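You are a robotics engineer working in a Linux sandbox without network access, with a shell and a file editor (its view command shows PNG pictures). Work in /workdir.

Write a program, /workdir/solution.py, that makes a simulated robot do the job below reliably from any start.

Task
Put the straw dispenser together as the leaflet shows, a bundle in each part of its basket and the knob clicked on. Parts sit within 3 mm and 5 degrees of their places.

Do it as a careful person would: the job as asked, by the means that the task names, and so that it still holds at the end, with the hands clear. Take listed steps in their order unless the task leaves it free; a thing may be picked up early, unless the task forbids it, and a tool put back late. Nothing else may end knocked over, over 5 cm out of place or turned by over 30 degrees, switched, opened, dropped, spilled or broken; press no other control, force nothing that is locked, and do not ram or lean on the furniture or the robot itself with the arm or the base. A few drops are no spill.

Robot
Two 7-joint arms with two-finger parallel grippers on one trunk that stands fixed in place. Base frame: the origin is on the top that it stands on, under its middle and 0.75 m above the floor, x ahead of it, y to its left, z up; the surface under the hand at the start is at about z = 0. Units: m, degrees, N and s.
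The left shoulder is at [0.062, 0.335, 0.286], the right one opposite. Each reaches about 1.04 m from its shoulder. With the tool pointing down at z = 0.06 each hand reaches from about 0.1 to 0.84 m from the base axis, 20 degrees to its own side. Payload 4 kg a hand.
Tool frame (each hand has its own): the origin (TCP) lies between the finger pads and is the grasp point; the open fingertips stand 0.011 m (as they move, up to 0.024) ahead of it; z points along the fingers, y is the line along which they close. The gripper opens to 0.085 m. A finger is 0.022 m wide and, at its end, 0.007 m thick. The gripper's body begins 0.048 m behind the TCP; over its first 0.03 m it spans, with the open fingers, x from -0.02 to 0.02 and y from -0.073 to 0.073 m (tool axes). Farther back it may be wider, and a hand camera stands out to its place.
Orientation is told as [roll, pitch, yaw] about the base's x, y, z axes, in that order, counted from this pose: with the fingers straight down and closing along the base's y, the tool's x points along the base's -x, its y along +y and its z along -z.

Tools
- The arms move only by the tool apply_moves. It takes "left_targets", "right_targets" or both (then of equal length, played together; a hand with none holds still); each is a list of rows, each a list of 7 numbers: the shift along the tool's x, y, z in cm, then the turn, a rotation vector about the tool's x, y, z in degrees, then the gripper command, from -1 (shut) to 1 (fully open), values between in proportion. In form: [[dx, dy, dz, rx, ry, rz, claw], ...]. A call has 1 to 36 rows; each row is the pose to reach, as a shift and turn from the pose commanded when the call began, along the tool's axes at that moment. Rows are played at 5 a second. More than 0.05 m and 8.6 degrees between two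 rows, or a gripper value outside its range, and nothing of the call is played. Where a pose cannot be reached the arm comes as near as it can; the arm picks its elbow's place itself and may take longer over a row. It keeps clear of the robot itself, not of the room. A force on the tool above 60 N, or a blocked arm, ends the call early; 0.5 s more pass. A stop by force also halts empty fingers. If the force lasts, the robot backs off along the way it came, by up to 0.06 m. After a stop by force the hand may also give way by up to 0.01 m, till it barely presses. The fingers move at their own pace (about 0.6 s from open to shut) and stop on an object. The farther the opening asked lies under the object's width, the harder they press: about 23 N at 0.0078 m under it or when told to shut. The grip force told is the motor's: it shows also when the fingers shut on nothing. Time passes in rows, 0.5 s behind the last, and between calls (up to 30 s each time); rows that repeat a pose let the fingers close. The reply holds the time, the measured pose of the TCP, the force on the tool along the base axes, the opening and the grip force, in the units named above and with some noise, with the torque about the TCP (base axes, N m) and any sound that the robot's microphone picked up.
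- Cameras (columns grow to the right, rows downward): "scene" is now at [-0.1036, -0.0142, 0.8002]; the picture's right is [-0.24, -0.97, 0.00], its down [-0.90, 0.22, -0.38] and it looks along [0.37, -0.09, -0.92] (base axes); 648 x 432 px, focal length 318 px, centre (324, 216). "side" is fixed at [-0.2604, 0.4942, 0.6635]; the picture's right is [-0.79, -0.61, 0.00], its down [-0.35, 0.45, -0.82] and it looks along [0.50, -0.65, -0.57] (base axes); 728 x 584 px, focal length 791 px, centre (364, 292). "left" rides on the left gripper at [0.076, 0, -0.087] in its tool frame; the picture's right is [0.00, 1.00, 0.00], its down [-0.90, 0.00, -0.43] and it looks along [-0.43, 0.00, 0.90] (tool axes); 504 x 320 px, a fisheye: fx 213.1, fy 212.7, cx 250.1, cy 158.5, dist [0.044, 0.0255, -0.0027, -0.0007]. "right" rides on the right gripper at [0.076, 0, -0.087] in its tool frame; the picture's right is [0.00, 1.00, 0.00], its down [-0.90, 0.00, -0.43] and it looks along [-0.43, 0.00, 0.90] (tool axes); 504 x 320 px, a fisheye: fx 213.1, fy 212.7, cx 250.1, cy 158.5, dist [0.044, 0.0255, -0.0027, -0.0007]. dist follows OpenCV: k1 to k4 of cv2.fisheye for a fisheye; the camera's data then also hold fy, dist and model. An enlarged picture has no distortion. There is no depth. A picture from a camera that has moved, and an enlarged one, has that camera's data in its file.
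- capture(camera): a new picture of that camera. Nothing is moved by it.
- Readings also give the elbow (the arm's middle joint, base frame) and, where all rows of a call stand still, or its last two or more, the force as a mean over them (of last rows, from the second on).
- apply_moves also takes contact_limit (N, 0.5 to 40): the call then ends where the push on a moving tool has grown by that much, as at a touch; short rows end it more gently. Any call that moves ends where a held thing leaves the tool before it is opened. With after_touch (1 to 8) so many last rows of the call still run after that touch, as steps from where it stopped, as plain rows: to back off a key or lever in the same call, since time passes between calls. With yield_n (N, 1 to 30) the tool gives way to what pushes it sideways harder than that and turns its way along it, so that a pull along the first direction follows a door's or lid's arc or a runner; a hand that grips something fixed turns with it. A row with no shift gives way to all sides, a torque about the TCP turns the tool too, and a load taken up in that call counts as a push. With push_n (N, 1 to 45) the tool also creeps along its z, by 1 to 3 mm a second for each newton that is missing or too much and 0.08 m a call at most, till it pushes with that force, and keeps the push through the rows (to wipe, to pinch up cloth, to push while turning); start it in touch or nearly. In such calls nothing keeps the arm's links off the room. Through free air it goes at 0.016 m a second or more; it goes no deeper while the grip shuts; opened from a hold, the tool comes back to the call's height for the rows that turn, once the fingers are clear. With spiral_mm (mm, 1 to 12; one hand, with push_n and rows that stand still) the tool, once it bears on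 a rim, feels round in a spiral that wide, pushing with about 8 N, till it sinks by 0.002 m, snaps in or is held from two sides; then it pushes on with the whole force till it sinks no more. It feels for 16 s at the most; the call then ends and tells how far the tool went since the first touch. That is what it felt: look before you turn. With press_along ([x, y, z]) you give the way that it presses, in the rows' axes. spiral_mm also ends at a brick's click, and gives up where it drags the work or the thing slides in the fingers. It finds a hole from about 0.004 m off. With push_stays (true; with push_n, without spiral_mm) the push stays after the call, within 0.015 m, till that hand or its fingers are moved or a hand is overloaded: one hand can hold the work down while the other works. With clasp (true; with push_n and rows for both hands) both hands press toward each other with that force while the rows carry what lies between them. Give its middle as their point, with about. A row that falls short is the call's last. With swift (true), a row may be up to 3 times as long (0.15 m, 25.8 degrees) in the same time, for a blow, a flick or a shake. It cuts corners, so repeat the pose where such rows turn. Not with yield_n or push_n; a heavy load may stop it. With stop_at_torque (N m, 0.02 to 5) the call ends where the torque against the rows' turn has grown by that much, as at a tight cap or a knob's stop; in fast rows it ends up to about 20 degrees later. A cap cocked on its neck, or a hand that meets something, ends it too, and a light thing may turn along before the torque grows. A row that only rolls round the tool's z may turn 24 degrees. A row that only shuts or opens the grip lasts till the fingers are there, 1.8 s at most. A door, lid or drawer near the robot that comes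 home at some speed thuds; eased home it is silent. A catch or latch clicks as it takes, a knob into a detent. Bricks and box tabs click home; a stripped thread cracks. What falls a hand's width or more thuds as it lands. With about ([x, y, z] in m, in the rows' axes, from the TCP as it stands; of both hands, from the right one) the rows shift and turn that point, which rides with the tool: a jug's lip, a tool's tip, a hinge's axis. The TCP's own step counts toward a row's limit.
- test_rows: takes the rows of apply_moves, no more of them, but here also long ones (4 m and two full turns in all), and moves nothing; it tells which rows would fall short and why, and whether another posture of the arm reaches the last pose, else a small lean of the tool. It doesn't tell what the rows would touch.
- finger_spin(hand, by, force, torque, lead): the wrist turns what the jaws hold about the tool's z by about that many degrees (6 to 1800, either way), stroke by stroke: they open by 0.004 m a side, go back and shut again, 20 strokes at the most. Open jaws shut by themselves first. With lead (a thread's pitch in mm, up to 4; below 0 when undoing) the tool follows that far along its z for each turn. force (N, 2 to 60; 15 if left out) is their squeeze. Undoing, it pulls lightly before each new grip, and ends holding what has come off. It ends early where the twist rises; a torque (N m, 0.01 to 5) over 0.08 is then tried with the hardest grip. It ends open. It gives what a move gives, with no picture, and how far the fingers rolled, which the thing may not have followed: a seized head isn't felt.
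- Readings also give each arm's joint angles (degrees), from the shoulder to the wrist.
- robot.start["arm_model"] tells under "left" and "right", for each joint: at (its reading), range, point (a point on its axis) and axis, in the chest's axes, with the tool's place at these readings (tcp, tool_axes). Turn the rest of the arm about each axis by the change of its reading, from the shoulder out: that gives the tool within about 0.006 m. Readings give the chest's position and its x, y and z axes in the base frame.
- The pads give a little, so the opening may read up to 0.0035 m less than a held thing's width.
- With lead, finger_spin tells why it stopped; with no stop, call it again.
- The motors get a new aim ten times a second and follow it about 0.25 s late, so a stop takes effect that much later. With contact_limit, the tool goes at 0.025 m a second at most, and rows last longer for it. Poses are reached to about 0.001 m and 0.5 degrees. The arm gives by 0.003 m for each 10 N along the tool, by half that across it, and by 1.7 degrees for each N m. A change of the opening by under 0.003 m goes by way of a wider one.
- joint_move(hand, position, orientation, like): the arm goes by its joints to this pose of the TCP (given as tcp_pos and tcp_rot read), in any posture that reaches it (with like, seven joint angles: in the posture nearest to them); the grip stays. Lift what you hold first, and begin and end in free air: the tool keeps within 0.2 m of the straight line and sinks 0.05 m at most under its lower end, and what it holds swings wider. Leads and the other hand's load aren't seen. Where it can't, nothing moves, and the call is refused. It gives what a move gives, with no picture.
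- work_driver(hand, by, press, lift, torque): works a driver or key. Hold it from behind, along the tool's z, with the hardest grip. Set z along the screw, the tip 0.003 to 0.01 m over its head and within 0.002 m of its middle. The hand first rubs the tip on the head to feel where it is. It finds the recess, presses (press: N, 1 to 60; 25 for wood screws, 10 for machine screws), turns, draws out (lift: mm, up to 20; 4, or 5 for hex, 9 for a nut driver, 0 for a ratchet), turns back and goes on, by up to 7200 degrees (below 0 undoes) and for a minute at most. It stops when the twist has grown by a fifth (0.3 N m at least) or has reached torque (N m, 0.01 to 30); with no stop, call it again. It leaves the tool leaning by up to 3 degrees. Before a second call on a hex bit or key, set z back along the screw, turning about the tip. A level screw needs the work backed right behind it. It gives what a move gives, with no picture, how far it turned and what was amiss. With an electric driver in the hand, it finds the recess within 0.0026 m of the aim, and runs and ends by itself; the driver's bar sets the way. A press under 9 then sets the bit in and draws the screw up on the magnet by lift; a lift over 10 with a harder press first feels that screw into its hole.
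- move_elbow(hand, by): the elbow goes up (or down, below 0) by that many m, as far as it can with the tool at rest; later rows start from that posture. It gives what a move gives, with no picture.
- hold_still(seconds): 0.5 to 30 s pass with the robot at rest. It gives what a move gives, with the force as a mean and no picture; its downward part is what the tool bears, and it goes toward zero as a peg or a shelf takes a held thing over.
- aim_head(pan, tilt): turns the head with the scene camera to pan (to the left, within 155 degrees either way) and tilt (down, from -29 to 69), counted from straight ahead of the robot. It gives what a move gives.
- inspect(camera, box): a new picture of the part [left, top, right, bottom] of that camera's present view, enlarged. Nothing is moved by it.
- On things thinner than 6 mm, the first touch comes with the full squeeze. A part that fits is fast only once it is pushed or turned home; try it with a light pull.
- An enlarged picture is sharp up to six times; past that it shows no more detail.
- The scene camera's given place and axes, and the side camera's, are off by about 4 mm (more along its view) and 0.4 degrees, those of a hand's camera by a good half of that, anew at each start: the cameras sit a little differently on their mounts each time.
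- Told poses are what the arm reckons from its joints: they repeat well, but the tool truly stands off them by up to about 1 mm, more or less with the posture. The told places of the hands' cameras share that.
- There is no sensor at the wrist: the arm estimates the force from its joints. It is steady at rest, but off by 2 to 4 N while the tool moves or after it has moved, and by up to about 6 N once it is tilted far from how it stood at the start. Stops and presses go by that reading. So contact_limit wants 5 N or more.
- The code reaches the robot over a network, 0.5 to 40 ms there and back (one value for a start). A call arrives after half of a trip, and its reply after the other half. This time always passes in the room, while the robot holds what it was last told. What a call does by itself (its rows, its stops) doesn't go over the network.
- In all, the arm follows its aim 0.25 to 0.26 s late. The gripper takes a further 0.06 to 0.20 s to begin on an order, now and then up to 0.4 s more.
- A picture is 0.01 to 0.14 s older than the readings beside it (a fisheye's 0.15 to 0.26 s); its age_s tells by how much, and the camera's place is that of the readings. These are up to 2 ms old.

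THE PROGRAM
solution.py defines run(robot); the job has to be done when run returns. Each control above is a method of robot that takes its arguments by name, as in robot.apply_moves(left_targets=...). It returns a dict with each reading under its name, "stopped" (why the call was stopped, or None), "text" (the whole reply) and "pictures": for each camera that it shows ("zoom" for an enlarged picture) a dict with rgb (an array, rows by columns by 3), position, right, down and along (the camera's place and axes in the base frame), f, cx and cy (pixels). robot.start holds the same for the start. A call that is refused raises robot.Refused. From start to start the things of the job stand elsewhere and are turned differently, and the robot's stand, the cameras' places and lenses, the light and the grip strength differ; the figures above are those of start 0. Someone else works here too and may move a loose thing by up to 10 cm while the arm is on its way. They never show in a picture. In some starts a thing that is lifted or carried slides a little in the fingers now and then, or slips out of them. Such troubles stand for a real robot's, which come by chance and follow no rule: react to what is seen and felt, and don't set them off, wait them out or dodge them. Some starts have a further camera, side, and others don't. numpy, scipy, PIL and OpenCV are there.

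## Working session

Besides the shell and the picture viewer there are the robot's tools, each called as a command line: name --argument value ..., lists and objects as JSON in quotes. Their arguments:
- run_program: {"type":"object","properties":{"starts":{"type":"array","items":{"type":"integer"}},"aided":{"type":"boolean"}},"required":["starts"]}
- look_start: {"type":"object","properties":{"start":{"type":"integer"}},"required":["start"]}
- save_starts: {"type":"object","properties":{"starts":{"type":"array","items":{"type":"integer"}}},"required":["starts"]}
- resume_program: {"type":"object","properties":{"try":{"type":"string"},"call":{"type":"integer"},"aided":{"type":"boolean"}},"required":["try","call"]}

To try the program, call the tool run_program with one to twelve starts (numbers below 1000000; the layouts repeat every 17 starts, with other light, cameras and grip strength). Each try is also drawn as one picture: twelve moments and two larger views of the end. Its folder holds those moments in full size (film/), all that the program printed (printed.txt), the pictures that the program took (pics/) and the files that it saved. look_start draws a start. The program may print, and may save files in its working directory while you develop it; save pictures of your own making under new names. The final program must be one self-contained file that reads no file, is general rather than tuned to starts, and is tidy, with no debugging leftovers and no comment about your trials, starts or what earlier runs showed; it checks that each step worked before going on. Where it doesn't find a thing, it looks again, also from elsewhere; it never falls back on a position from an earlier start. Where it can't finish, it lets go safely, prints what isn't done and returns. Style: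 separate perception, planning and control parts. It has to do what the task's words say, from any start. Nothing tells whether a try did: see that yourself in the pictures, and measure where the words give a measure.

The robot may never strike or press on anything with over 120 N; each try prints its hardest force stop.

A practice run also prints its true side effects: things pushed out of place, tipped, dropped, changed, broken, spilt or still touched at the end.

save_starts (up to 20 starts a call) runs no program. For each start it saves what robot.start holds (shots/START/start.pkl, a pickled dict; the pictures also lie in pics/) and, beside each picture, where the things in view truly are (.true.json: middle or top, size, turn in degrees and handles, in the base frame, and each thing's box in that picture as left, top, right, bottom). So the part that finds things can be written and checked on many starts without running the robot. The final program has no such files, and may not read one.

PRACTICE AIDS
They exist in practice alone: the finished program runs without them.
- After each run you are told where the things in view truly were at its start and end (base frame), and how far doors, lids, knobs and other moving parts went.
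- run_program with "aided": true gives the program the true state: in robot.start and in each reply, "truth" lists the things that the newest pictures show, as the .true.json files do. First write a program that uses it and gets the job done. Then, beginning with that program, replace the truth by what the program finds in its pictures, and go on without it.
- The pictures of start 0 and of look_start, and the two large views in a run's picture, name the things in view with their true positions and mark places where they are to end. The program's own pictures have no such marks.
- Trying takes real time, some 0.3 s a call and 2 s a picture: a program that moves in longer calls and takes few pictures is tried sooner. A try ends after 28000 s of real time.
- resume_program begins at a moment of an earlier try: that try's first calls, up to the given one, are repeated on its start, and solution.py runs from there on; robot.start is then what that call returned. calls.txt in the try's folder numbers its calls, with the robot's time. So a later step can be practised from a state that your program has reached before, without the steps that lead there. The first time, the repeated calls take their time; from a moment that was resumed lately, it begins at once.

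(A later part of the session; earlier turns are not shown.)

```bash
cd /workdir && cat src/30_find.py
```

```text
# ---- Finding things ------------------------------------------------------------------------------------

SEARCH_STEP = 3 * MM
BOARD_TOP = 0.008


def upright(point):
    return Place(np.asarray(point, float), UP)


def flipped(shape, place):
    return Place(shape.top(place), -place.axis)


def encloses(shape, place, points, margin=2 * MM):
    """Which points lie in the cylinder round a part."""
    height = (points - place.base) @ place.axis
    radius = np.linalg.norm(np.cross(points - place.base, place.axis), axis=-1)
    return (radius < shape.radius + margin) & (height > -margin) & (height < shape.height + margin)


def colour_hint(shape, views):
    """For each cell of the counter, from 0 to 1, how well the colours suit this part: red for straws, and
    for the knob a dark spot that is bluer than the ground round it."""
    cells = level_grid(SEARCH_STEP)
    if shape is BUNDLE:
        shares = [over_views(views, points, lambda view: view.sample(np.float32(view.red()), points))
                  for points in (cells + level * UP for level in (0.01, 0.03, 0.05, 0.09))]
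        return 1.0 * ndimage.binary_dilation(np.max(shares, axis=0) > 0.45, iterations=8)
    if shape is KNOB:
        def ring(image, radius):
            """For each cell, the value that three quarters of a ring round it stay under."""
            around = [ndimage.shift(image, radius / SEARCH_STEP * heading(azimuth)[:2], order=1, mode='nearest')
                      for azimuth in range(0, 360, 30)]
            return np.sort(around, axis=0)[8]

        def dark_blue_spot(view):
            _, green, blue = cv2.split(view.sample(cv2.GaussianBlur(np.log(view.rgb + np.float32(8)), (0, 0), 1), centres))
            blueness = cv2.GaussianBlur(blue - green, (0, 0), 1.5)
            counter = np.percentile(green[view.shows(centres, above_fingers=True)], 35)
            return np.clip(blueness - ring(blueness, 0.021), -0.02, 0.1) * (ring(green, 0.009) < counter + 0.45)

        centres = cells + 0.015 * UP
        strength = ndimage.maximum_filter(over_views(views, centres, dark_blue_spot), 3)
        return np.minimum(strength / 0.05, 1) * (strength > 0.015)
    return np.ones(cells.shape[:2])


def over_views(views, points, measure):
    """The mean of a measure over those views that show each point."""
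    shown = np.array([view.shows(points, above_fingers=True) for view in views])
    return np.sum(shown * [measure(view) for view in views], axis=0) / np.maximum(shown.sum(axis=0), 1)


def resting_axes(shape, tilts, step):
    """Axes at these tilts, all round, between which the part's ends move by about a step."""
    counts = 1 + np.int32(np.pi * np.hypot(shape.height, 2 * shape.radius) * np.sin(np.radians(tilts)) / step)
    return [heading(360 * k / count, tilt) for tilt, count in zip(tilts, counts) for k in range(count)]


def sweep(shape, view, tilts, allowed, keep=40):
    """Tries a shape at rest on the allowed cells, in one view. Returns the middles and axes of the best peaks."""
    cells = level_grid(SEARCH_STEP)
    tried = allowed & view.shows(cells, margin=-0.1)
    best, middles, axes = np.full(tried.shape, -1.0), cells.copy(), np.zeros(cells.shape)
    for axis in resting_axes(shape, tilts, 9 * MM):
        raised = cells + shape.resting(axis, BOARD_TOP / 2) * UP
        scores = np.full(tried.shape, -1.0)
        scores[tried] = likeness(shape, [view], raised[tried], np.tile(axis, (tried.sum(), 1)), 1.7 * MM, 4)
        better = scores > best
        best[better], middles[better], axes[better] = scores[better], raised[better], axis
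    peaks = (best == ndimage.maximum_filter(best, 5)) & (best > 0.1)
    order = np.argsort(-best[peaks])[:keep]
    return middles[peaks][order], axes[peaks][order]


def search(shape, tilts, views, trust, wanted=1):
    """The likeliest places of a part, the best first. Trust tells for points, from 0 to 1, whether its middle may
    be there. The search widens from upright places in the first view to any tilt in any view, till it is content."""
    hint, corner = colour_hint(shape, views), np.array(WORK_AREA)[:, 0]
    allowed = hint * trust(level_grid(SEARCH_STEP, 0.012)) > 0
    stages = ((views[:1], [0], 0.45), (views[:1], tilts, 0.34), (views[1:], [0], 0.34), (views[1:], tilts, 1.0))
    found = []
    for leads, tried_tilts, enough in stages:
        for lead in leads:
            middles, axes = sweep(shape, lead, tried_tilts, allowed)
            for i in np.argsort(-likeness(shape, views, middles, axes, 2.5 * MM, 2))[:2 + 2 * wanted]:
                start = Place(middles[i] - 0.5 * shape.height * axes[i], axes[i])
                place, score = fit(shape, views, start, np.diag([2, 2, 4]) * MM, 5 * axes_around(start.axis).T[:2],
                                   blur=2.5 * MM, finest=0.8 * MM, rounds=8)
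                middle = shape.middle(place)
                weight = trust(middle) * ndimage.map_coordinates(hint, (middle[:2] - corner)[:, None] / SEARCH_STEP, order=1)[0]
                if score > 0.18 and weight > 0 and middle[2] > shape.resting(place.axis, -5 * MM):
                    found.append((score * weight, place))
        ranked, found = sorted(found, key=lambda entry: -entry[0]), []
        for score, place in ranked:
            if not any(encloses(shape, other, shape.middle(place), 8 * MM) for _, other in found):
                found.append((score, place))
        if len(found) >= wanted and found[wanted - 1][0] > enough:
            break
    return [place for _, place in found[:wanted]]


def aligned(shape, views, place):
    """The views, each shifted by the little that its told place is off, so that they agree on the part."""
    fits = (fit(shape, [view], place, 0.7 * MM * axes_around(unit(place.base - view.origin)).T[:2], blur=1.2 * MM, rounds=6)
            for view in views)
    return [view.shifted(place.base - seen.base) for view, (seen, _) in zip(views, fits)]


def likely_turns(shape, tilts, views, middle, count=4):
    """The axes at which a squat part near this point suits the views best, each view at its own best shift."""
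    axes = np.array(resting_axes(shape, [0, *tilts], 3 * MM))
    offsets = grid(*[np.arange(-6, 6.1, 1.5) * MM] * 2)
    scores = np.zeros(len(axes))
    for view in views:
        middles = middle + offsets @ axes_around(unit(middle - view.origin)).T[:2]
        scores += [likeness(shape, [view], middles, np.tile(axis, (len(middles), 1)), MM, 2).max() for axis in axes]
    chosen = []
    for axis in axes[np.argsort(-scores)]:
        if all(abs(axis @ other) < 0.94 for other in chosen):
            chosen.append(axis)
    return chosen[:count]


def pin_down(shape, tilts, views, place):
    """The exact place of a part from close views and a guess, with its likeness."""
    def loosely(start):
        swings = axes_around(start.axis).T[:2]
        start, _ = fit(shape, views, start, 3 * MM * np.eye(3), 4 * swings, blur=3 * MM, finest=MM, rounds=10)
        agreeing = aligned(shape, views, start)
        return *fit(shape, agreeing, start, 0.6 * MM * np.eye(3), 2 * swings, blur=MM, finest=shape.detail, rounds=10), agreeing

    starts = [place]
    if shape.height < 3 * shape.radius:
        middle = shape.middle(place)
        starts += [Place(middle - 0.5 * shape.height * axis, axis) for axis in likely_turns(shape, tilts, views, middle)]
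    place, score, views = max(map(loosely, starts), key=lambda entry: entry[1])
    other, other_score, _ = loosely(flipped(shape, place))
    if shape is KNOB:
        reverse = (hole_contrast(views, flipped(shape, place)), other_score) > (hole_contrast(views, place), score)
    elif shape is BUNDLE:
        reverse = place.axis[2] < 0
    else:
        reverse = other_score > score * (1 + 0.15 * place.axis[2])
    place, score = (other, other_score) if reverse else (place, score)
    if angle_between(place.axis, UP) < 8:
        stood = upright(shape.middle(place) - 0.5 * shape.height * UP)
        stood, stood_score = fit(shape, views, stood, 0.7 * MM * np.eye(3), blur=MM, finest=shape.detail, rounds=8)
        if stood_score > 0.9 * score:
            return stood, stood_score
    return place, score


def hole_contrast(views, place):
    """How much sharper the base of a knob so placed is at the hole's rim than on the face round it. A plain
    face gives about 1, and an end that no view shows is taken as halfway to a hole."""
    outward = np.array([heading(azimuth) for azimuth in range(0, 360, 10)]) @ axes_around(place.axis).T
    points = place.base + np.arange(3.2, 8.1, 0.2)[:, None, None] * MM * outward
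    ratios = []
    for view in views:
        if angle_between(unit(view.origin - place.base), -place.axis) < 78 and view.shows(place.base):
            face = view.sample(cv2.GaussianBlur(view.rgb.astype(np.float32), (0, 0), 1.2), points)
            steps = np.linalg.norm(face[3:] - face[:-3], axis=2)
            ratios.append(np.median(steps[:11].max(axis=0)) / np.median(steps[11:].max(axis=0) + 0.3))
    return np.mean(ratios) if ratios else 2.0


def line_support(views, lines, poses, blur):
    """How well the views show these straight lines when they are set down at each (x, y, yaw)."""
    lines = np.asarray(lines, float)
    along = lines[:, 1] - lines[:, 0]
    counts = np.ceil(60 * np.linalg.norm(along, axis=1) / np.linalg.norm(along, axis=1).sum()).astype(int)
    points = np.concatenate([a + (np.arange(n)[:, None] + 0.5) / n * d for (a, _), d, n in zip(lines, along, counts)])
    tangents = np.repeat(unit(along), counts, axis=0)
    total, count = np.zeros(len(poses)), np.zeros(len(poses))
    for batch in np.array_split(np.arange(len(poses)), 1 + len(poses) // 4000):
        spins = turn(poses[batch, 2:] * UP).transpose(0, 2, 1)
        placed = np.float32(points @ spins + (poses[batch] * [1, 1, 0])[:, None])
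        for view in views:
            support, seen = view.support(placed, np.float32(tangents @ spins), 'colour', blur)
            total[batch] += support.mean(axis=1)
            count[batch] += seen.mean(axis=1)
    return total / np.maximum(count, 0.9)


def find_lines(views, lines, poses):
    """The (x, y, yaw) near one of the given ones at which a rigid set of lines suits the views best."""
    leads = poses[np.argsort(-line_support(views[:1], lines, poses, 3 * MM))[:300]]
    start = leads[np.argmax(line_support(views, lines, leads, 3 * MM))]
    offset, score = climb(lambda x, blur: line_support(views, lines, start + x, blur), [3 * MM, 3 * MM, 1.0],
                          np.geomspace(3 * MM, 0.7 * MM, 8))
    return start + offset if score > 0.2 else None


def rectangle(middle, half):
    corners = np.array([[-1, -1, 0], [1, -1, 0], [1, 1, 0], [-1, 1, 0]]) * [*half, 0] + middle
    return list(zip(corners, np.roll(corners, -1, axis=0)))


BOARD_HALF, BLOCK_HALF, BLOCK_TOP = (0.085, 0.135), (0.02, 0.078), (0.048, 0.048, 0.04)
LEAFLET_HALF_WIDTH, LEAFLET_RISE = 0.21, np.array([0.19, 0.0, 0.265])


def find_board(views):
    """The (x, y, yaw) of the board, whose block holds the bundles."""
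    cells = level_grid(5 * MM, BOARD_TOP)
    wood = ndimage.binary_opening(views[0].sample(np.float32(ground_masks(views[0])[1]), cells) > 0.5, iterations=2)
    labels, count = ndimage.label(wood)
    if count == 0:
        return None
    x, y, _ = cells[labels == 1 + np.argmax(np.bincount(labels[wood] - 1))].mean(axis=0)
    near = np.arange(-0.03, 0.031, 0.005)
    lines = rectangle([0, 0, BOARD_TOP], BOARD_HALF) + rectangle(BLOCK_TOP, BLOCK_HALF)
    return find_lines(views, lines, grid(x + near, y + near, np.arange(-180, 180, 2.0)))


def find_leaflet(views):
    """The (x, y, yaw) of the middle of the leaflet's lower edge."""
    left, right = np.array([[0, LEAFLET_HALF_WIDTH, 0], [0, -LEAFLET_HALF_WIDTH, 0]])
    lines = [(left, right), (left, left + 0.6 * LEAFLET_RISE), (right, right + 0.6 * LEAFLET_RISE)]
    return find_lines(views, lines, grid(np.arange(0.22, 0.58, 0.006), np.arange(-0.3, 0.3, 0.006), np.arange(-30, 31, 2.0)))


CLUTTER_STEP, CLUTTER_TOP = 0.01, 0.16


def bare_ground(views, step, margin):
    """For each view, the cells of the counter's plane in which it shows the board or the counter. Other things
    have the counter's colour too, so a second view must show the same grain there."""
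    def smooth(image):
        return cv2.GaussianBlur(image, (0, 0), 0.007 / step)

    points = level_grid(step, margin=margin)
    textures = [np.clip(counter_texture(view, points, step)[0], -0.04, 0.04) for view in views]
    energies = [smooth(texture ** 2) + 1e-6 for texture in textures]
    for i, view in enumerate(views):
        agreement = np.max([smooth(textures[i] * textures[j]) / np.sqrt(energies[i] * energies[j])
                            for j in range(len(views)) if j != i], axis=0)
        counter, wood = (view.sample(np.float32(mask), points) > 0.5 for mask in ground_masks(view))
        counter &= ndimage.binary_erosion(agreement > 0.5, iterations=4)
        yield view.shows(points, above_fingers=True) & ndimage.binary_opening(wood | counter, iterations=2)


def clutter_heights(views, known, step=2 * MM, margin=0.12):
    """For each cell of the counter, how high something stands there that is neither ground nor known."""
    cells, corner = level_grid(CLUTTER_STEP), np.array(WORK_AREA)[:, 0] - margin
    levels = np.arange(0, CLUTTER_TOP, CLUTTER_STEP)
    points = cells[:, :, None] + levels[:, None] * UP
    free = np.broadcast_to(known(cells)[..., None], points.shape[:3]).copy()
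    for view, bare in zip(views, bare_ground(views, step, margin)):
        behind = (view.on_level(view.pixels(points))[..., :2] - corner) / step
        free |= ndimage.map_coordinates(bare, np.moveaxis(behind, -1, 0), order=0) & view.shows(points, above_fingers=True)
    heights = CLUTTER_STEP * np.cumprod(~free, axis=2).sum(axis=2)
    return ndimage.grey_dilation(ndimage.grey_erosion(heights, 5), 9)


def divider_azimuth(view, rim):
    """The direction of one of the basket's three dividers, given the middle of the basket's rim."""
    walls = [[heading(a) * r + heading(a + 90) * side for r in (5 * MM, 22 * MM)]
             for a in (0, 120, 240) for side in (-0.6 * MM, 0.6 * MM)]
    poses = grid([rim[0]], [rim[1]], np.arange(0, 120, 1.0))
    scores = line_support([view], np.array(walls) + rim * UP, poses, 0.6 * MM)
    return poses[np.argmax(scores), 2], scores.max()


def find_straw_ends(view, guess):
    """The middle of an upright bundle's top, near the guess or higher, from the mouths of its seven straws."""
    outward = np.array([heading(azimuth) for azimuth in range(0, 360, 36)])
    straws = np.array([np.zeros(3), *(5.27 * MM * heading(azimuth) for azimuth in range(0, 360, 60))])
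    points, tangents = (straws[:, None] + 2.45 * MM * outward).reshape(-1, 3), np.tile(np.cross(UP, outward), (7, 1))
    toward_camera = (view.origin - guess) / (view.origin - guess)[2]

    def middles(x):
        return guess + x[:, :3] @ [[1, 0, 0], [0, 1, 0], toward_camera]

    def score(x, blur):
        spins = turn(x[:, 3:] * UP).transpose(0, 2, 1)
        return view.support(np.float32(points @ spins + middles(x)[:, None]), np.float32(tangents @ spins), 'colour', blur)[0].mean(axis=1)

    across = np.arange(-9, 9.1, 1.0) * MM
    trials = grid(across, across, [0, 0.017, 0.034], np.arange(0, 60, 10.0))
    start = trials[np.argmax(score(trials, 0.5 * MM))]
    offset, best = climb(lambda x, blur: score(start + x, blur), [0.5 * MM, 0.5 * MM, 6 * MM, 4], np.geomspace(0.5 * MM, 0.2 * MM, 8))
    return middles((start + offset)[None])[0], best


def find_held(shape, view, guess, tool):
    """The place of a part in the fingers. The pads fix it across; along them it may have slid or swung."""
    x, y, z = tool.axes.T
    shifts = np.array([x, 0.4 * y, z]) * MM
    offsets = grid(np.arange(-6, 7, 2.0) * MM, np.arange(-8, 25, 2.0) * MM, np.arange(-30, 31, 2.0))
    swings = Rotation.from_rotvec(offsets[:, 2:] * y, degrees=True)
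    middles = tool.point + swings.apply(shape.middle(guess) - tool.point) + offsets[:, :2] @ [x, z]
    axes = swings.apply(guess.axis)
    best = np.argmax(likeness(shape, [view], middles, axes, 1.2 * MM, 3))
    moved = Place(middles[best] - 0.5 * shape.height * axes[best], axes[best])
    trials = ((guess, (), 1.0), (guess, (y, 0.4 * x), 0.93), (moved, (y, 0.4 * x), 0.85))
    results = [(fit(shape, [view], start, shifts, turns, blur=1.2 * MM, finest=shape.detail), trust) for start, turns, trust in trials]
    return max(results, key=lambda entry: entry[0][1] * entry[1])[0]
```

```bash
cd /workdir && cat src/50_control.py; cat dev/debug.py; cat dev/load.py; cat dev/ed.py; cat dev/show.sh; cat tmp/t13.py
```

```text
# =====================================================================================================
# CONTROL
# =====================================================================================================

PARKING = {'left': (0.27, 0.5, 0.4), 'right': (0.25, -0.58, 0.4)}


class Mishap(Exception):
    """A step did not go as planned."""


class Arm:
    def __init__(self, robot, hand):
        self.robot, self.hand, self.reach = robot, hand, Reach(hand)
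        self.opening = 0.085    # as it was last asked for
        self.part = None        # what the fingers hold
        self.held = None        # and its place in the tool frame
        self.parked = False
        self.clicks = 0
        self.read(robot.start)

    def read(self, reply):
        axes = Rotation.from_euler('xyz', reply[f'{self.hand}_tcp_rot'], degrees=True).as_matrix() @ FINGERS_DOWN
        self.pose = Pose(np.array(reply[f'{self.hand}_tcp_pos'], float), axes)
        self.width, self.elbow = reply[f'{self.hand}_gripper_width'], np.array(reply[f'{self.hand}_elbow'])
        self.twist = self.reach.side * reply[f'{self.hand}_joint angles'][6]
        self.clicks += any(sound in reply.get('text', '').partition('heard:')[2] for sound in ('snap', 'click'))

    def skin(self):
        """Points on the hand and on what it holds, in the tool frame."""
        return hand_skin(self.opening) if self.part is None else laden_skin(self.part, self.held)

    def rows(self, poses):
        """The poses as the robot takes them. The turns run on without a jump, also past half a turn."""
        (point, axes), roll, rows = self.pose, np.zeros(3), []
        for pose in poses:
            short = Rotation.from_matrix(axes.T @ pose.axes).as_rotvec(degrees=True)
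            roll = min((short, short - 360 * unit(short)), key=lambda way: np.linalg.norm(way - roll))
            rows.append([*(100 * (pose.point - point) @ axes).tolist(), *roll.tolist(), 2 * self.opening / 0.085 - 1])
        return rows

    def call(self, method, **arguments):
        try:
            reply = method(**arguments)
        except self.robot.Refused as refusal:
            raise Mishap(f'the robot refused a move ({refusal})') from None
        self.read(reply)
        if self.part is not None and self.width < self.part.width - 0.004:
            name, self.part.place, self.part = self.part.name, None, None
            raise Mishap(f'the {name} slipped out of the fingers')
        return reply

    def follow(self, poses, **guard):
        """Plays the poses. With a guard, returns whether it ended the move; other stops are mishaps."""
        self.parked = False
        for first in range(0, len(poses), 20):
            chunk = poses[first:first + 20]
            reply = self.call(self.robot.apply_moves, **{f'{self.hand}_targets': self.rows(chunk)}, **guard)
            if reply['stopped'] and guard:
                return True
            if reply['stopped'] or np.linalg.norm(self.pose.point - chunk[-1].point) > 0.006 or turn_between(self.pose, chunk[-1]) > 3:
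                raise Mishap(f'the {self.hand} arm did not get where it should ({reply["stopped"] or "out of reach"})')
        return False

    def cruise(self, route):
        """Follows a route through free air. The elbow, which tends to sink on the way, is kept up."""
        for stage in np.array_split(np.arange(len(route)), 1 + len(route) // 14):
            self.follow([route[i] for i in stage] + route[-1:] * 2 * (stage[-1] == len(route) - 1))
            sunk = (self.reach.shoulder + self.reach.links(self.pose.point, self.pose.axes[:, 2])[0] - self.elbow)[2]
            if sunk > 0.04:
                self.call(self.robot.move_elbow, hand=self.hand, by=float(sunk))

    def move(self, goal, step=0.02):
        self.follow(straight(self.pose, goal, step) + [goal])

    def move_exactly(self, goal):
        for _ in range(3):
            self.move(goal, 0.008)
            if np.linalg.norm(self.pose.point - goal.point) < 0.35 * MM:
                break

    def feel(self, goal, force, step=2 * MM):
        """Moves slowly toward a pose and returns whether it touched something on the way."""
        return self.follow(straight(self.pose, goal, step), contact_limit=force)

    def open(self, opening):
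        self.part, self.opening = None, opening
        self.follow([self.pose] * 2)

    def grip(self, part):
        self.opening = 0.0
        self.follow([self.pose] * 3)
        if abs(self.width - part.width) > 0.0035:
            raise Mishap(f'the fingers did not close on the {part.name}')
        self.part, self.held = part, in_tool(self.pose, part.place)

    def can_follow(self, *legs):
        """Asks the robot, which also knows its own body, whether the arm can go along these lists of poses."""
        stride = max(7, sum(map(len, legs)) // (35 - len(legs)) + 1)
        rows = self.rows([pose for leg in legs for pose in leg[::-stride][::-1]])
        try:
            return 'would fall short' not in self.robot.test_rows(**{f'{self.hand}_targets': rows})['text']
        except self.robot.Refused:
            return True

    def parking_pose(self):
        return self.reach.pose(np.array(PARKING[self.hand]), -UP, float(np.clip(self.twist, -90, 90)))

    def park(self):
        """Takes the arm by its joints to its parking place and into its usual posture. Returns whether it got there."""
        if self.pose.point[2] < 0.33:
            self.move(shifted(self.pose, (0.335 - self.pose.point[2]) * UP))
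        pose = self.parking_pose()
        angles = Rotation.from_matrix(pose.axes @ FINGERS_DOWN).as_euler('xyz', degrees=True)
        try:
            self.read(self.robot.joint_move(hand=self.hand, position=pose.point.tolist(), orientation=angles.tolist(),
                                            like=[float(angle) for angle in self.reach.joints(pose)]))
        except self.robot.Refused:
            pass
        self.parked = np.linalg.norm(self.pose.point - pose.point) < 0.02
        return self.parked


class Cameras:
    def __init__(self, robot):
        self.robot = robot
        self.lenses = robot.start['pictures']
        self.mounts = {camera: np.zeros(6) for camera in ('scene', *HANDS)}

    def enlarge(self, camera, low, high):
        size = self.lenses[camera]['rgb'].shape[1::-1]
        corners = np.clip([*np.floor(low), *np.ceil(high)], 0, size * 2)
        return self.robot.inspect(camera=camera, box=[int(c) for c in corners])['pictures']['zoom']

    def lower(self, view, by):
        """Notes that the camera of a view sat lower than was thought."""
        self.mounts[view.camera][:3] -= view.told_axes @ (by * UP)
        view.correct(self.mounts[view.camera])

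    def overview(self):
        """The work area as the head sees it, pieced together from four enlargements."""
        whole = View('scene', self.robot.capture(camera='scene')['pictures']['scene'])
        pixels = whole.pixels(np.concatenate([grid(*WORK_AREA, [0.0]), [[WORK_AREA[0][1], 0, 0.16]]]))
        middle, half = (pixels.min(axis=0) + pixels.max(axis=0)) / 2, np.ptp(pixels, axis=0) / 2
        tile = max(half[0] / 3, half[1] / 2) * np.array([3, 2]) + [6, 4]
        lows = [middle - [3, 2] - corner * (tile - [6, 4]) for corner in grid([0, 1], [0, 1])]
        return View('scene', stitch([self.enlarge('scene', low, low + tile) for low in lows]), self.mounts['scene'])

    def wide(self, hand):
        """What a hand's camera sees above the fingers."""
        lens = self.lenses[hand]
        low, high = np.array([[-0.65, -0.75], [0.65, 0.26]]) * lens['f'] + [lens['cx'], lens['cy']]
        return View(hand, self.enlarge(hand, low, high), self.mounts[hand])

    def close_up(self, arm, shape, place, margin=0.012):
        lens = self.lenses[arm.hand]
        local = ((shape.skin(place, 0.01) - arm.pose.point) @ arm.pose.axes - CAMERA_ON_TOOL) @ CAMERA_AXES_ON_TOOL.T
        matrix = np.array([[lens['f'], 0, lens['cx']], [0, lens['f'], lens['cy']], [0, 0, 1]], float)
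        pixels = cv2.fisheye.projectPoints(local[None], np.zeros(3), np.zeros(3), matrix, np.array(lens['dist'], float))[0][0]
        half = max(np.ptp(pixels, axis=0).max() / 2 + margin * lens['f'] / local[:, 2].mean(), 36)
        middle = (pixels.min(axis=0) + pixels.max(axis=0)) / 2
        return View(arm.hand, self.enlarge(arm.hand, middle - half, middle + half), self.mounts[arm.hand])


# ---- development hooks (not part of the final file)
import pickle, time, traceback, functools
CAP = 1000; DROP = 0; LOG = open('log.txt', 'w'); DUMP = []; T0 = time.process_time(); W0 = time.time(); COST = {}; STATE = {'truth': {}, 'time': 0, 'calls': 0}
def log(*a):
    LOG.write('%4.0f %3d %3.0f %4.0f ' % (STATE['time'], STATE['calls'], time.process_time() - T0, time.time() - W0) + ' '.join(str(x) for x in a) + '\n'); LOG.flush()
_print = print
def print(*a):
    _print(*a); log('PRINT', *a)
mm = lambda v: '[' + ' '.join('%.1f' % (x * 1000) for x in v) + ']'
NAMES = {FOOT: 'foot', JAR: 'jar', BASKET: 'basket', BUNDLE: 'bundle', LID: 'lid', KNOB: 'knob', JAR_RIM: 'rim'}
def told(shape, place):
    n = NAMES.get(shape, '?'); m = shape.middle(place); s = '%s %s tilt %.1f' % (n, mm(m), angle_between(place.axis, UP))
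    T = [t for t in STATE['truth'] if t['name'].endswith('jar' if n == 'rim' else n)]
    if T:
        t = min(T, key=lambda t: np.linalg.norm(m - t['centre'])); s += ' (err %s tilt %s)' % (mm(m - t['centre']), t['tilt'])
    return s
class Spy:
    def __init__(self, robot): self.__dict__.update(r=robot, start=robot.start, Refused=robot.Refused)
    def __getattr__(self, name):
        f = getattr(self.r, name)
        def call(**k):
            STATE['calls'] += 1
            if STATE['time'] > CAP: raise RuntimeError('debug cap')
            w = time.time()
            if name == 'apply_moves' and STATE.pop('drop', None):
                key = [n for n in k if n.endswith('_targets')][0]; rows = k[key][:1 + int(RNG.uniform() * len(k[key]))]
                r = f(**{key: rows + [rows[-1][:6] + [min(2 * (STATE['w'] + 0.006) / 0.085 - 1, 1)]] * 3}); log('INJECTED drop at', mm(r[key[:-8] + '_tcp_pos']))
                k = {key: [[0, 0, 0, 0, 0, 0, -1]] * 4}
            try: r = f(**k)
            except self.Refused as e: log('REFUSED', name, str(e)[:200]); raise
            c = COST.setdefault(name, [0, 0]); c[0] += 1; c[1] += time.time() - w
            STATE['time'] = r.get('time', STATE['time'])
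            if r.get('truth'): STATE['truth'] = r['truth']
            ex = [l for l in r['text'].split('\n') if not l.startswith(('left_', 'right_', 'chest', 'head', 'time', 'left joints allow', 'right joints allow'))]
            if name == 'test_rows':
                if 'would fall short' in r['text']: log('   test', r['text'][:260].replace('\n', ' '))
            elif name in ('apply_moves', 'joint_move') and (ex or r['stopped'] or 'contact_limit' in k or name == 'joint_move'):
                h = k.get('hand') or ('left' if 'left_targets' in k else 'right')
                log('   ', name[:5], h[0], mm(r[h + '_tcp_pos']), 'F', r[h + '_contact_force'], 'w %.1f' % (r[h + '_gripper_width'] * 1000), 'q', [round(q) for q in r[h + '_joint angles']], ' '.join(ex).replace('the force on the tool changed by as much as was asked', 'touch')[:90])
            if name == 'apply_moves':
                h = 'left' if 'left_targets' in k else 'right'; R = Reach(h)
                ax = Rotation.from_euler('xyz', r[h + '_tcp_rot'], degrees=True).as_matrix() @ FINGERS_DOWN
                off = np.array(r[h + '_elbow']) - R.shoulder - R.links(np.array(r[h + '_tcp_pos']), ax[:, 2])[0]
                if off[2] < -0.07: log('ELBOW off', h, mm(off), r[h + '_elbow'])
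                if np.linalg.norm(r[h + '_contact_force']) > 9: log('FORCE', h, r[h + '_contact_force'], mm(r[h + '_tcp_pos']))
            if name == 'move_elbow': log('    elbow by %.2f' % k['by'], r[k['hand'] + '_elbow'], [round(q) for q in r[k['hand'] + '_joint angles']], ' '.join(ex)[:100])
            return r
        return call
def raw(v): return dict(camera=v.camera, jpg=cv2.imencode('.png', v.rgb)[1], focal=v.focal, centre=v.centre, origin=v.origin, axes=v.axes)
def hook(owner, name, after):
    f = owner[name] if isinstance(owner, dict) else getattr(owner, name)
    @functools.wraps(f)
    def g(*a, **k):
        r = f(*a, **k); after(r, *a, **k); return r
    if isinstance(owner, dict): owner[name] = g
    else: setattr(owner, name, g)
G = globals()
def keep(tag, shape, views, **k): DUMP.append(dict(tag=tag, shape=NAMES.get(shape), views=[raw(v) for v in views], truth=STATE['truth'], call=STATE['calls'], **{n: tuple(v) if isinstance(v, tuple) else v for n, v in k.items()}))
def _pin(r, shape, tilts, views, place): log('pin', told(shape, r[0]), '%.2f' % r[1], len(views)); keep('pin', shape, views, guess=place, place=r[0], score=r[1])
def _held(r, shape, view, guess, tool):
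    log('held', told(shape, r[0]), '%.2f' % r[1], 'moved', mm((r[0].base - guess.base) @ tool.axes), '%.1f' % angle_between(r[0].axis, guess.axis)); keep('held', shape, [view], guess=guess, tool=tool, place=r[0], score=r[1])
def _stock(r, job, views):
    keep('survey', None, views)
    for s, p in job.room.solids(): log('survey', told(s, p), '%.2f' % likeness(s, views, s.middle(p)[None], p.axis[None], 0.8 * MM)[0])
def _plan(r, job, part, shunned):
    log('plan', part.name, r.hand, 'direct' if r.direct else 'staged', 'tilt %.0f twist %.0f slant %.0f' % (angle_between(r.grasp.axes[:, 2], -UP), job.planner.reach[r.hand].twist(r.grasp), angle_between(r.grasp.axes[:, 2], -r.place.axis)), 'cost %.2f' % job.planner.grasp_cost(part, r.grasp), 'to', mm(r.delivery.point))
_fit = fit; DEPTH = [0]
def fit(shape, views, place, *a, **k):
    import sys
    r = _fit(shape, views, place, *a, **k); who = sys._getframe(1).f_code.co_name
    if who in ('pick', 'sight_dispenser', 'check', 'dispenser_is_there') and k.get('finest') != MM:
        log(who, told(shape, r[0]), '%.2f' % r[1], 'moved', mm(r[0].base - place.base)); keep(who, shape, views, guess=place, place=r[0], score=r[1])
    return r
hook(G, 'pin_down', _pin); hook(G, 'find_held', _held); hook(Job, 'take_stock', _stock); hook(Job, 'choose', _plan)
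hook(G, 'divider_azimuth', lambda r, *a: log('dividers %.0f %.2f' % r, [(t['yaw'] + 90) % 120 for t in STATE['truth'] if t['name'].endswith('basket')]))
hook(G, 'find_straw_ends', lambda r, v, g: r[1] > 0.33 and log('ends', mm(r[0] - g), '%.2f' % r[1]))
hook(Job, 'check', lambda r, job, arm, part: log('CHECK', part.name, r))
hook(Arm, 'grip', lambda r, arm, part: log('grip', part.name, '%.1f' % (arm.width * 1000)))
_cruise = Arm.cruise; DROPPED = set()
def cruise(arm, route):
    if DROP and arm.part is not None and arm.part.name not in DROPPED and arm.part.name[:6] + arm.part.name[7:] not in ('bundle1', 'bundle3')[int(RNG.integers(2)):]:
        DROPPED.add(arm.part.name); cut = int(RNG.uniform(0, 0.95) * len(route))
        if cut > 1: _cruise(arm, route[:cut])
        STATE['drop'] = True; STATE['w'] = arm.part.width; arm.follow(route[cut:cut + 2])
    return _cruise(arm, route)
Arm.cruise = cruise
def run(robot):
    G['RNG'] = np.random.default_rng(int(np.asarray(robot.start['pictures']['scene']['rgb']).sum()))
    try: Job(Spy(robot)).run()
    except Exception: log(traceback.format_exc()); _print(traceback.format_exc()[-700:])
    finally: pickle.dump(DUMP, open('dump.pkl', 'wb')); log('END', {k: (v[0], round(v[1])) for k, v in COST.items()})
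import sys,glob,pickle,time,numpy as np
sys.path.insert(0,'/workdir')
from mont import mont
np.set_printoptions(precision=2,suppress=True,linewidth=170)
import types
S=types.ModuleType('S'); sys.modules['S']=S
exec(compile(''.join(open(f).read() for f in sorted(glob.glob('/workdir/src/*.py'))),'S','exec'),S.__dict__)
def survey(o):
    V=[v for v in o['views'] if v['tag']=='survey']
    return [S.View('scene',S.stitch([v for v in V if v['cam']=='scene']))]+[S.View(v['cam'],v) for v in V if v['cam']!='scene']

import cv2
from scipy.spatial.transform import Rotation as Rot
SH=lambda:{'foot':S.FOOT,'jar':S.JAR,'basket':S.BASKET,'bundle':S.BUNDLE,'lid':S.LID,'knob':S.KNOB}
def draw(view,shape,place,col=(0,255,0),img=None,sc=1):
    img=cv2.resize(view.rgb,None,fx=sc,fy=sc,interpolation=cv2.INTER_CUBIC) if img is None else img
    P,_=shape.edges(view.origin,shape.middle(place)[None],place.axis[None])
    for u in view.pixels(P[0]): cv2.circle(img,tuple(np.int32(np.round(((u+0.5)*sc-0.5)*16))),14,col,-1,cv2.LINE_AA,4)
    return img
def crop(view,shape,place,size=400,pad=1.15,extra=(),gain=1.0):
    P,_=shape.edges(view.origin,shape.middle(place)[None],place.axis[None]); u=view.pixels(P[0])
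    c=(u.min(0)+u.max(0))/2; h=np.ptp(u,axis=0).max()/2*pad; sc=size/2/h
    M=np.array([[sc,0,size/2-sc*c[0]],[0,sc,size/2-sc*c[1]]])
    img=cv2.warpAffine(np.uint8(np.clip(view.rgb*float(gain),0,255)),M,(size,size),flags=cv2.INTER_CUBIC)
    for sh,pl,col in [(shape,place,(0,255,0)),*extra]:
        P,_=sh.edges(view.origin,sh.middle(pl)[None],pl.axis[None])
        for q in view.pixels(P[0])@M[:,:2].T+M[:,2]: cv2.circle(img,tuple(np.int32(np.round(q*16))),12,col,-1,cv2.LINE_AA,4)
    return img
def tile(ims,cols,out='/workdir/tmp/a.png'):
    ims=list(ims)
    while len(ims)%cols: ims.append(ims[0]*0)
    cv2.imwrite(out,np.vstack([np.hstack(ims[i:i+cols]) for i in range(0,len(ims),cols)])[...,::-1])

def unraw(r):
    v=S.View.__new__(S.View); v.camera=r['camera']; v.rgb=cv2.imdecode(r['jpg'],1); v.focal=r['focal']; v.centre=r['centre']
    v.origin=v.told_origin=r['origin']; v.axes=v.told_axes=r['axes']; v.edge_fields={}
    return v
def dump(run):
    D=pickle.load(open(glob.glob('/workdir/runs/%s*/dump.pkl'%run)[0],'rb'))
    for d in D: d['views']=[unraw(r) for r in d['views']]
    return D
def offline(run,k=0,start=0):
    """a Job whose room comes from survey k of a run (cached)"""
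    import os
    job=S.Job(types.SimpleNamespace(start=pickle.load(open('/workdir/shots/%d/start.pkl'%start,'rb'))))
    f='/workdir/tmp/room_%s_%d.pkl'%(run,k)
    if not os.path.exists(f):
        V=[d for d in dump(run) if d['tag']=='survey'][k]['views']; job.take_stock(V)
        H=S.clutter_heights(V,S.partial(job.room.taken,margin=0.012))
        pickle.dump(dict(parts=[tuple(p.place) if p.place else None for p in job.parts],foot=tuple(job.room.foot),board=S.find_board(V),leaflet=S.find_leaflet(V),H=H),open(f,'wb'))
    o=pickle.load(open(f,'rb')); job.room.furnish(o['board'],o['leaflet']); job.room.set_clutter(o['H']); job.room.foot=S.Place(*o['foot'])
    for p,q in zip(job.parts,o['parts']): p.place=S.Place(*q) if q else None
    job.H=o['H']; job.empty=[job.room.foot.base+0.013*S.heading(a) for a in (0,120,240)]
    return job
def plan_map(job,clouds=(),out='/workdir/tmp/a.png',sc=1000):
    """top view: x up, y left"""
    H=job.H; img=cv2.applyColorMap(np.uint8(np.clip(H/0.16,0,1)*255),cv2.COLORMAP_BONE); img=cv2.resize(img,None,fx=sc/100,fy=sc/100,interpolation=cv2.INTER_NEAREST)
    px=lambda p:(int((p[1]+0.485)*sc),int((p[0]+0.085)*sc))
    for s,p in job.room.solids():
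        for q in s.skin(p,0.004): cv2.circle(img,px(q),1,(0,255,0),-1)
    for pts in clouds:
        for q in pts[np.argsort(-pts[:,2])]: cv2.circle(img,px(q),1,(0,int(np.clip(q[2]/0.16,0,1)*255),255),-1)
    cv2.imwrite(out,img[::-1,::-1])
def sub(p,*pairs):
    p='/workdir/'+p; s=open(p).read()
    for a,b in pairs:
        assert s.count(a)==1,(p,a,s.count(a))
        s=s.replace(a,b)
    open(p,'w').write(s)
def between(p,a,b,new):
    p='/workdir/'+p; s=open(p).read()
    i=s.index(a); j=s.index(b,i) if b else len(s)
    open(p,'w').write(s[:i]+new+s[j:])
#!/bin/sh
# brief view of logs: dev/show.sh runs/015*
for d in "$@"; do echo "== $d"; grep -E "PRINT|END|Traceback|Error|REFUSED|plan |ELBOW" $d/log.txt | cut -c1-150; done
exec(open('/workdir/dev/load.py').read())
job=offline('016_start20',0); P=job.planner
V=[d for d in dump('016_start20') if d['tag']=='survey'][0]['views']; job.room.set_clutter(S.clutter_heights(V,S.partial(job.room.taken,margin=0.012))); del V
orig=[p.place for p in job.parts]
for idx,tilts in ((0,(90,)),(1,(90,100)),(4,(90,)),(5,(168,180)),(6,(90,120,180))):
    part=job.parts[idx]
    for p,o in zip(job.parts,orig): p.seated=job.parts.index(p)<idx; p.place=o
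    job.move_dispenser(job.room.foot.base); job.empty=[job.room.foot.base+0.013*S.heading(171)]
    print(part.name,len(list(P.grips(part))),'grips')
    for tilt in tilts:
        for mid,az in (([0.22,-0.08],0),([0.22,-0.08],180),([0.44,-0.1],260))[1 if tilt==180 else 0:]:
            ax=S.heading(az,tilt); m=np.array([*mid,0.]); m[2]=part.shape.resting(ax,job.room.ground(m))
            part.place=S.Place(m-0.5*part.shape.height*ax,ax); t=time.time()
            r=next(P.plans(part,job.seats(part),'left',[]),None)
            if r is None: print('  ',tilt,mid,az,None,'%.1fs'%(time.time()-t)); continue
            ax=r.place.axis; held=S.in_tool(r.grasp,r.place); end=S.in_room(r.delivery,held)
            print('  ',tilt,mid,az,r.hand,'direct' if r.direct else 'staged','tilt %.0f slant %.0f'%(S.angle_between(r.grasp.axes[:,2],-S.UP),S.angle_between(r.grasp.axes[:,2],-ax)),'low %.1f cost %.2f'%(1000*S.swept(S.hand_skin(part.width),[r.grasp])[:,2].min(),P.grasp_cost(part,r.grasp)),'| tilt %.0f camz %.1f lean %.0f'%(S.angle_between(r.delivery.axes[:,2],-S.UP),r.delivery.axes[2,0],S.angle_between(end.axis,S.UP)),np.round(end.base*1000),'%.1fs'%(time.time()-t))
```

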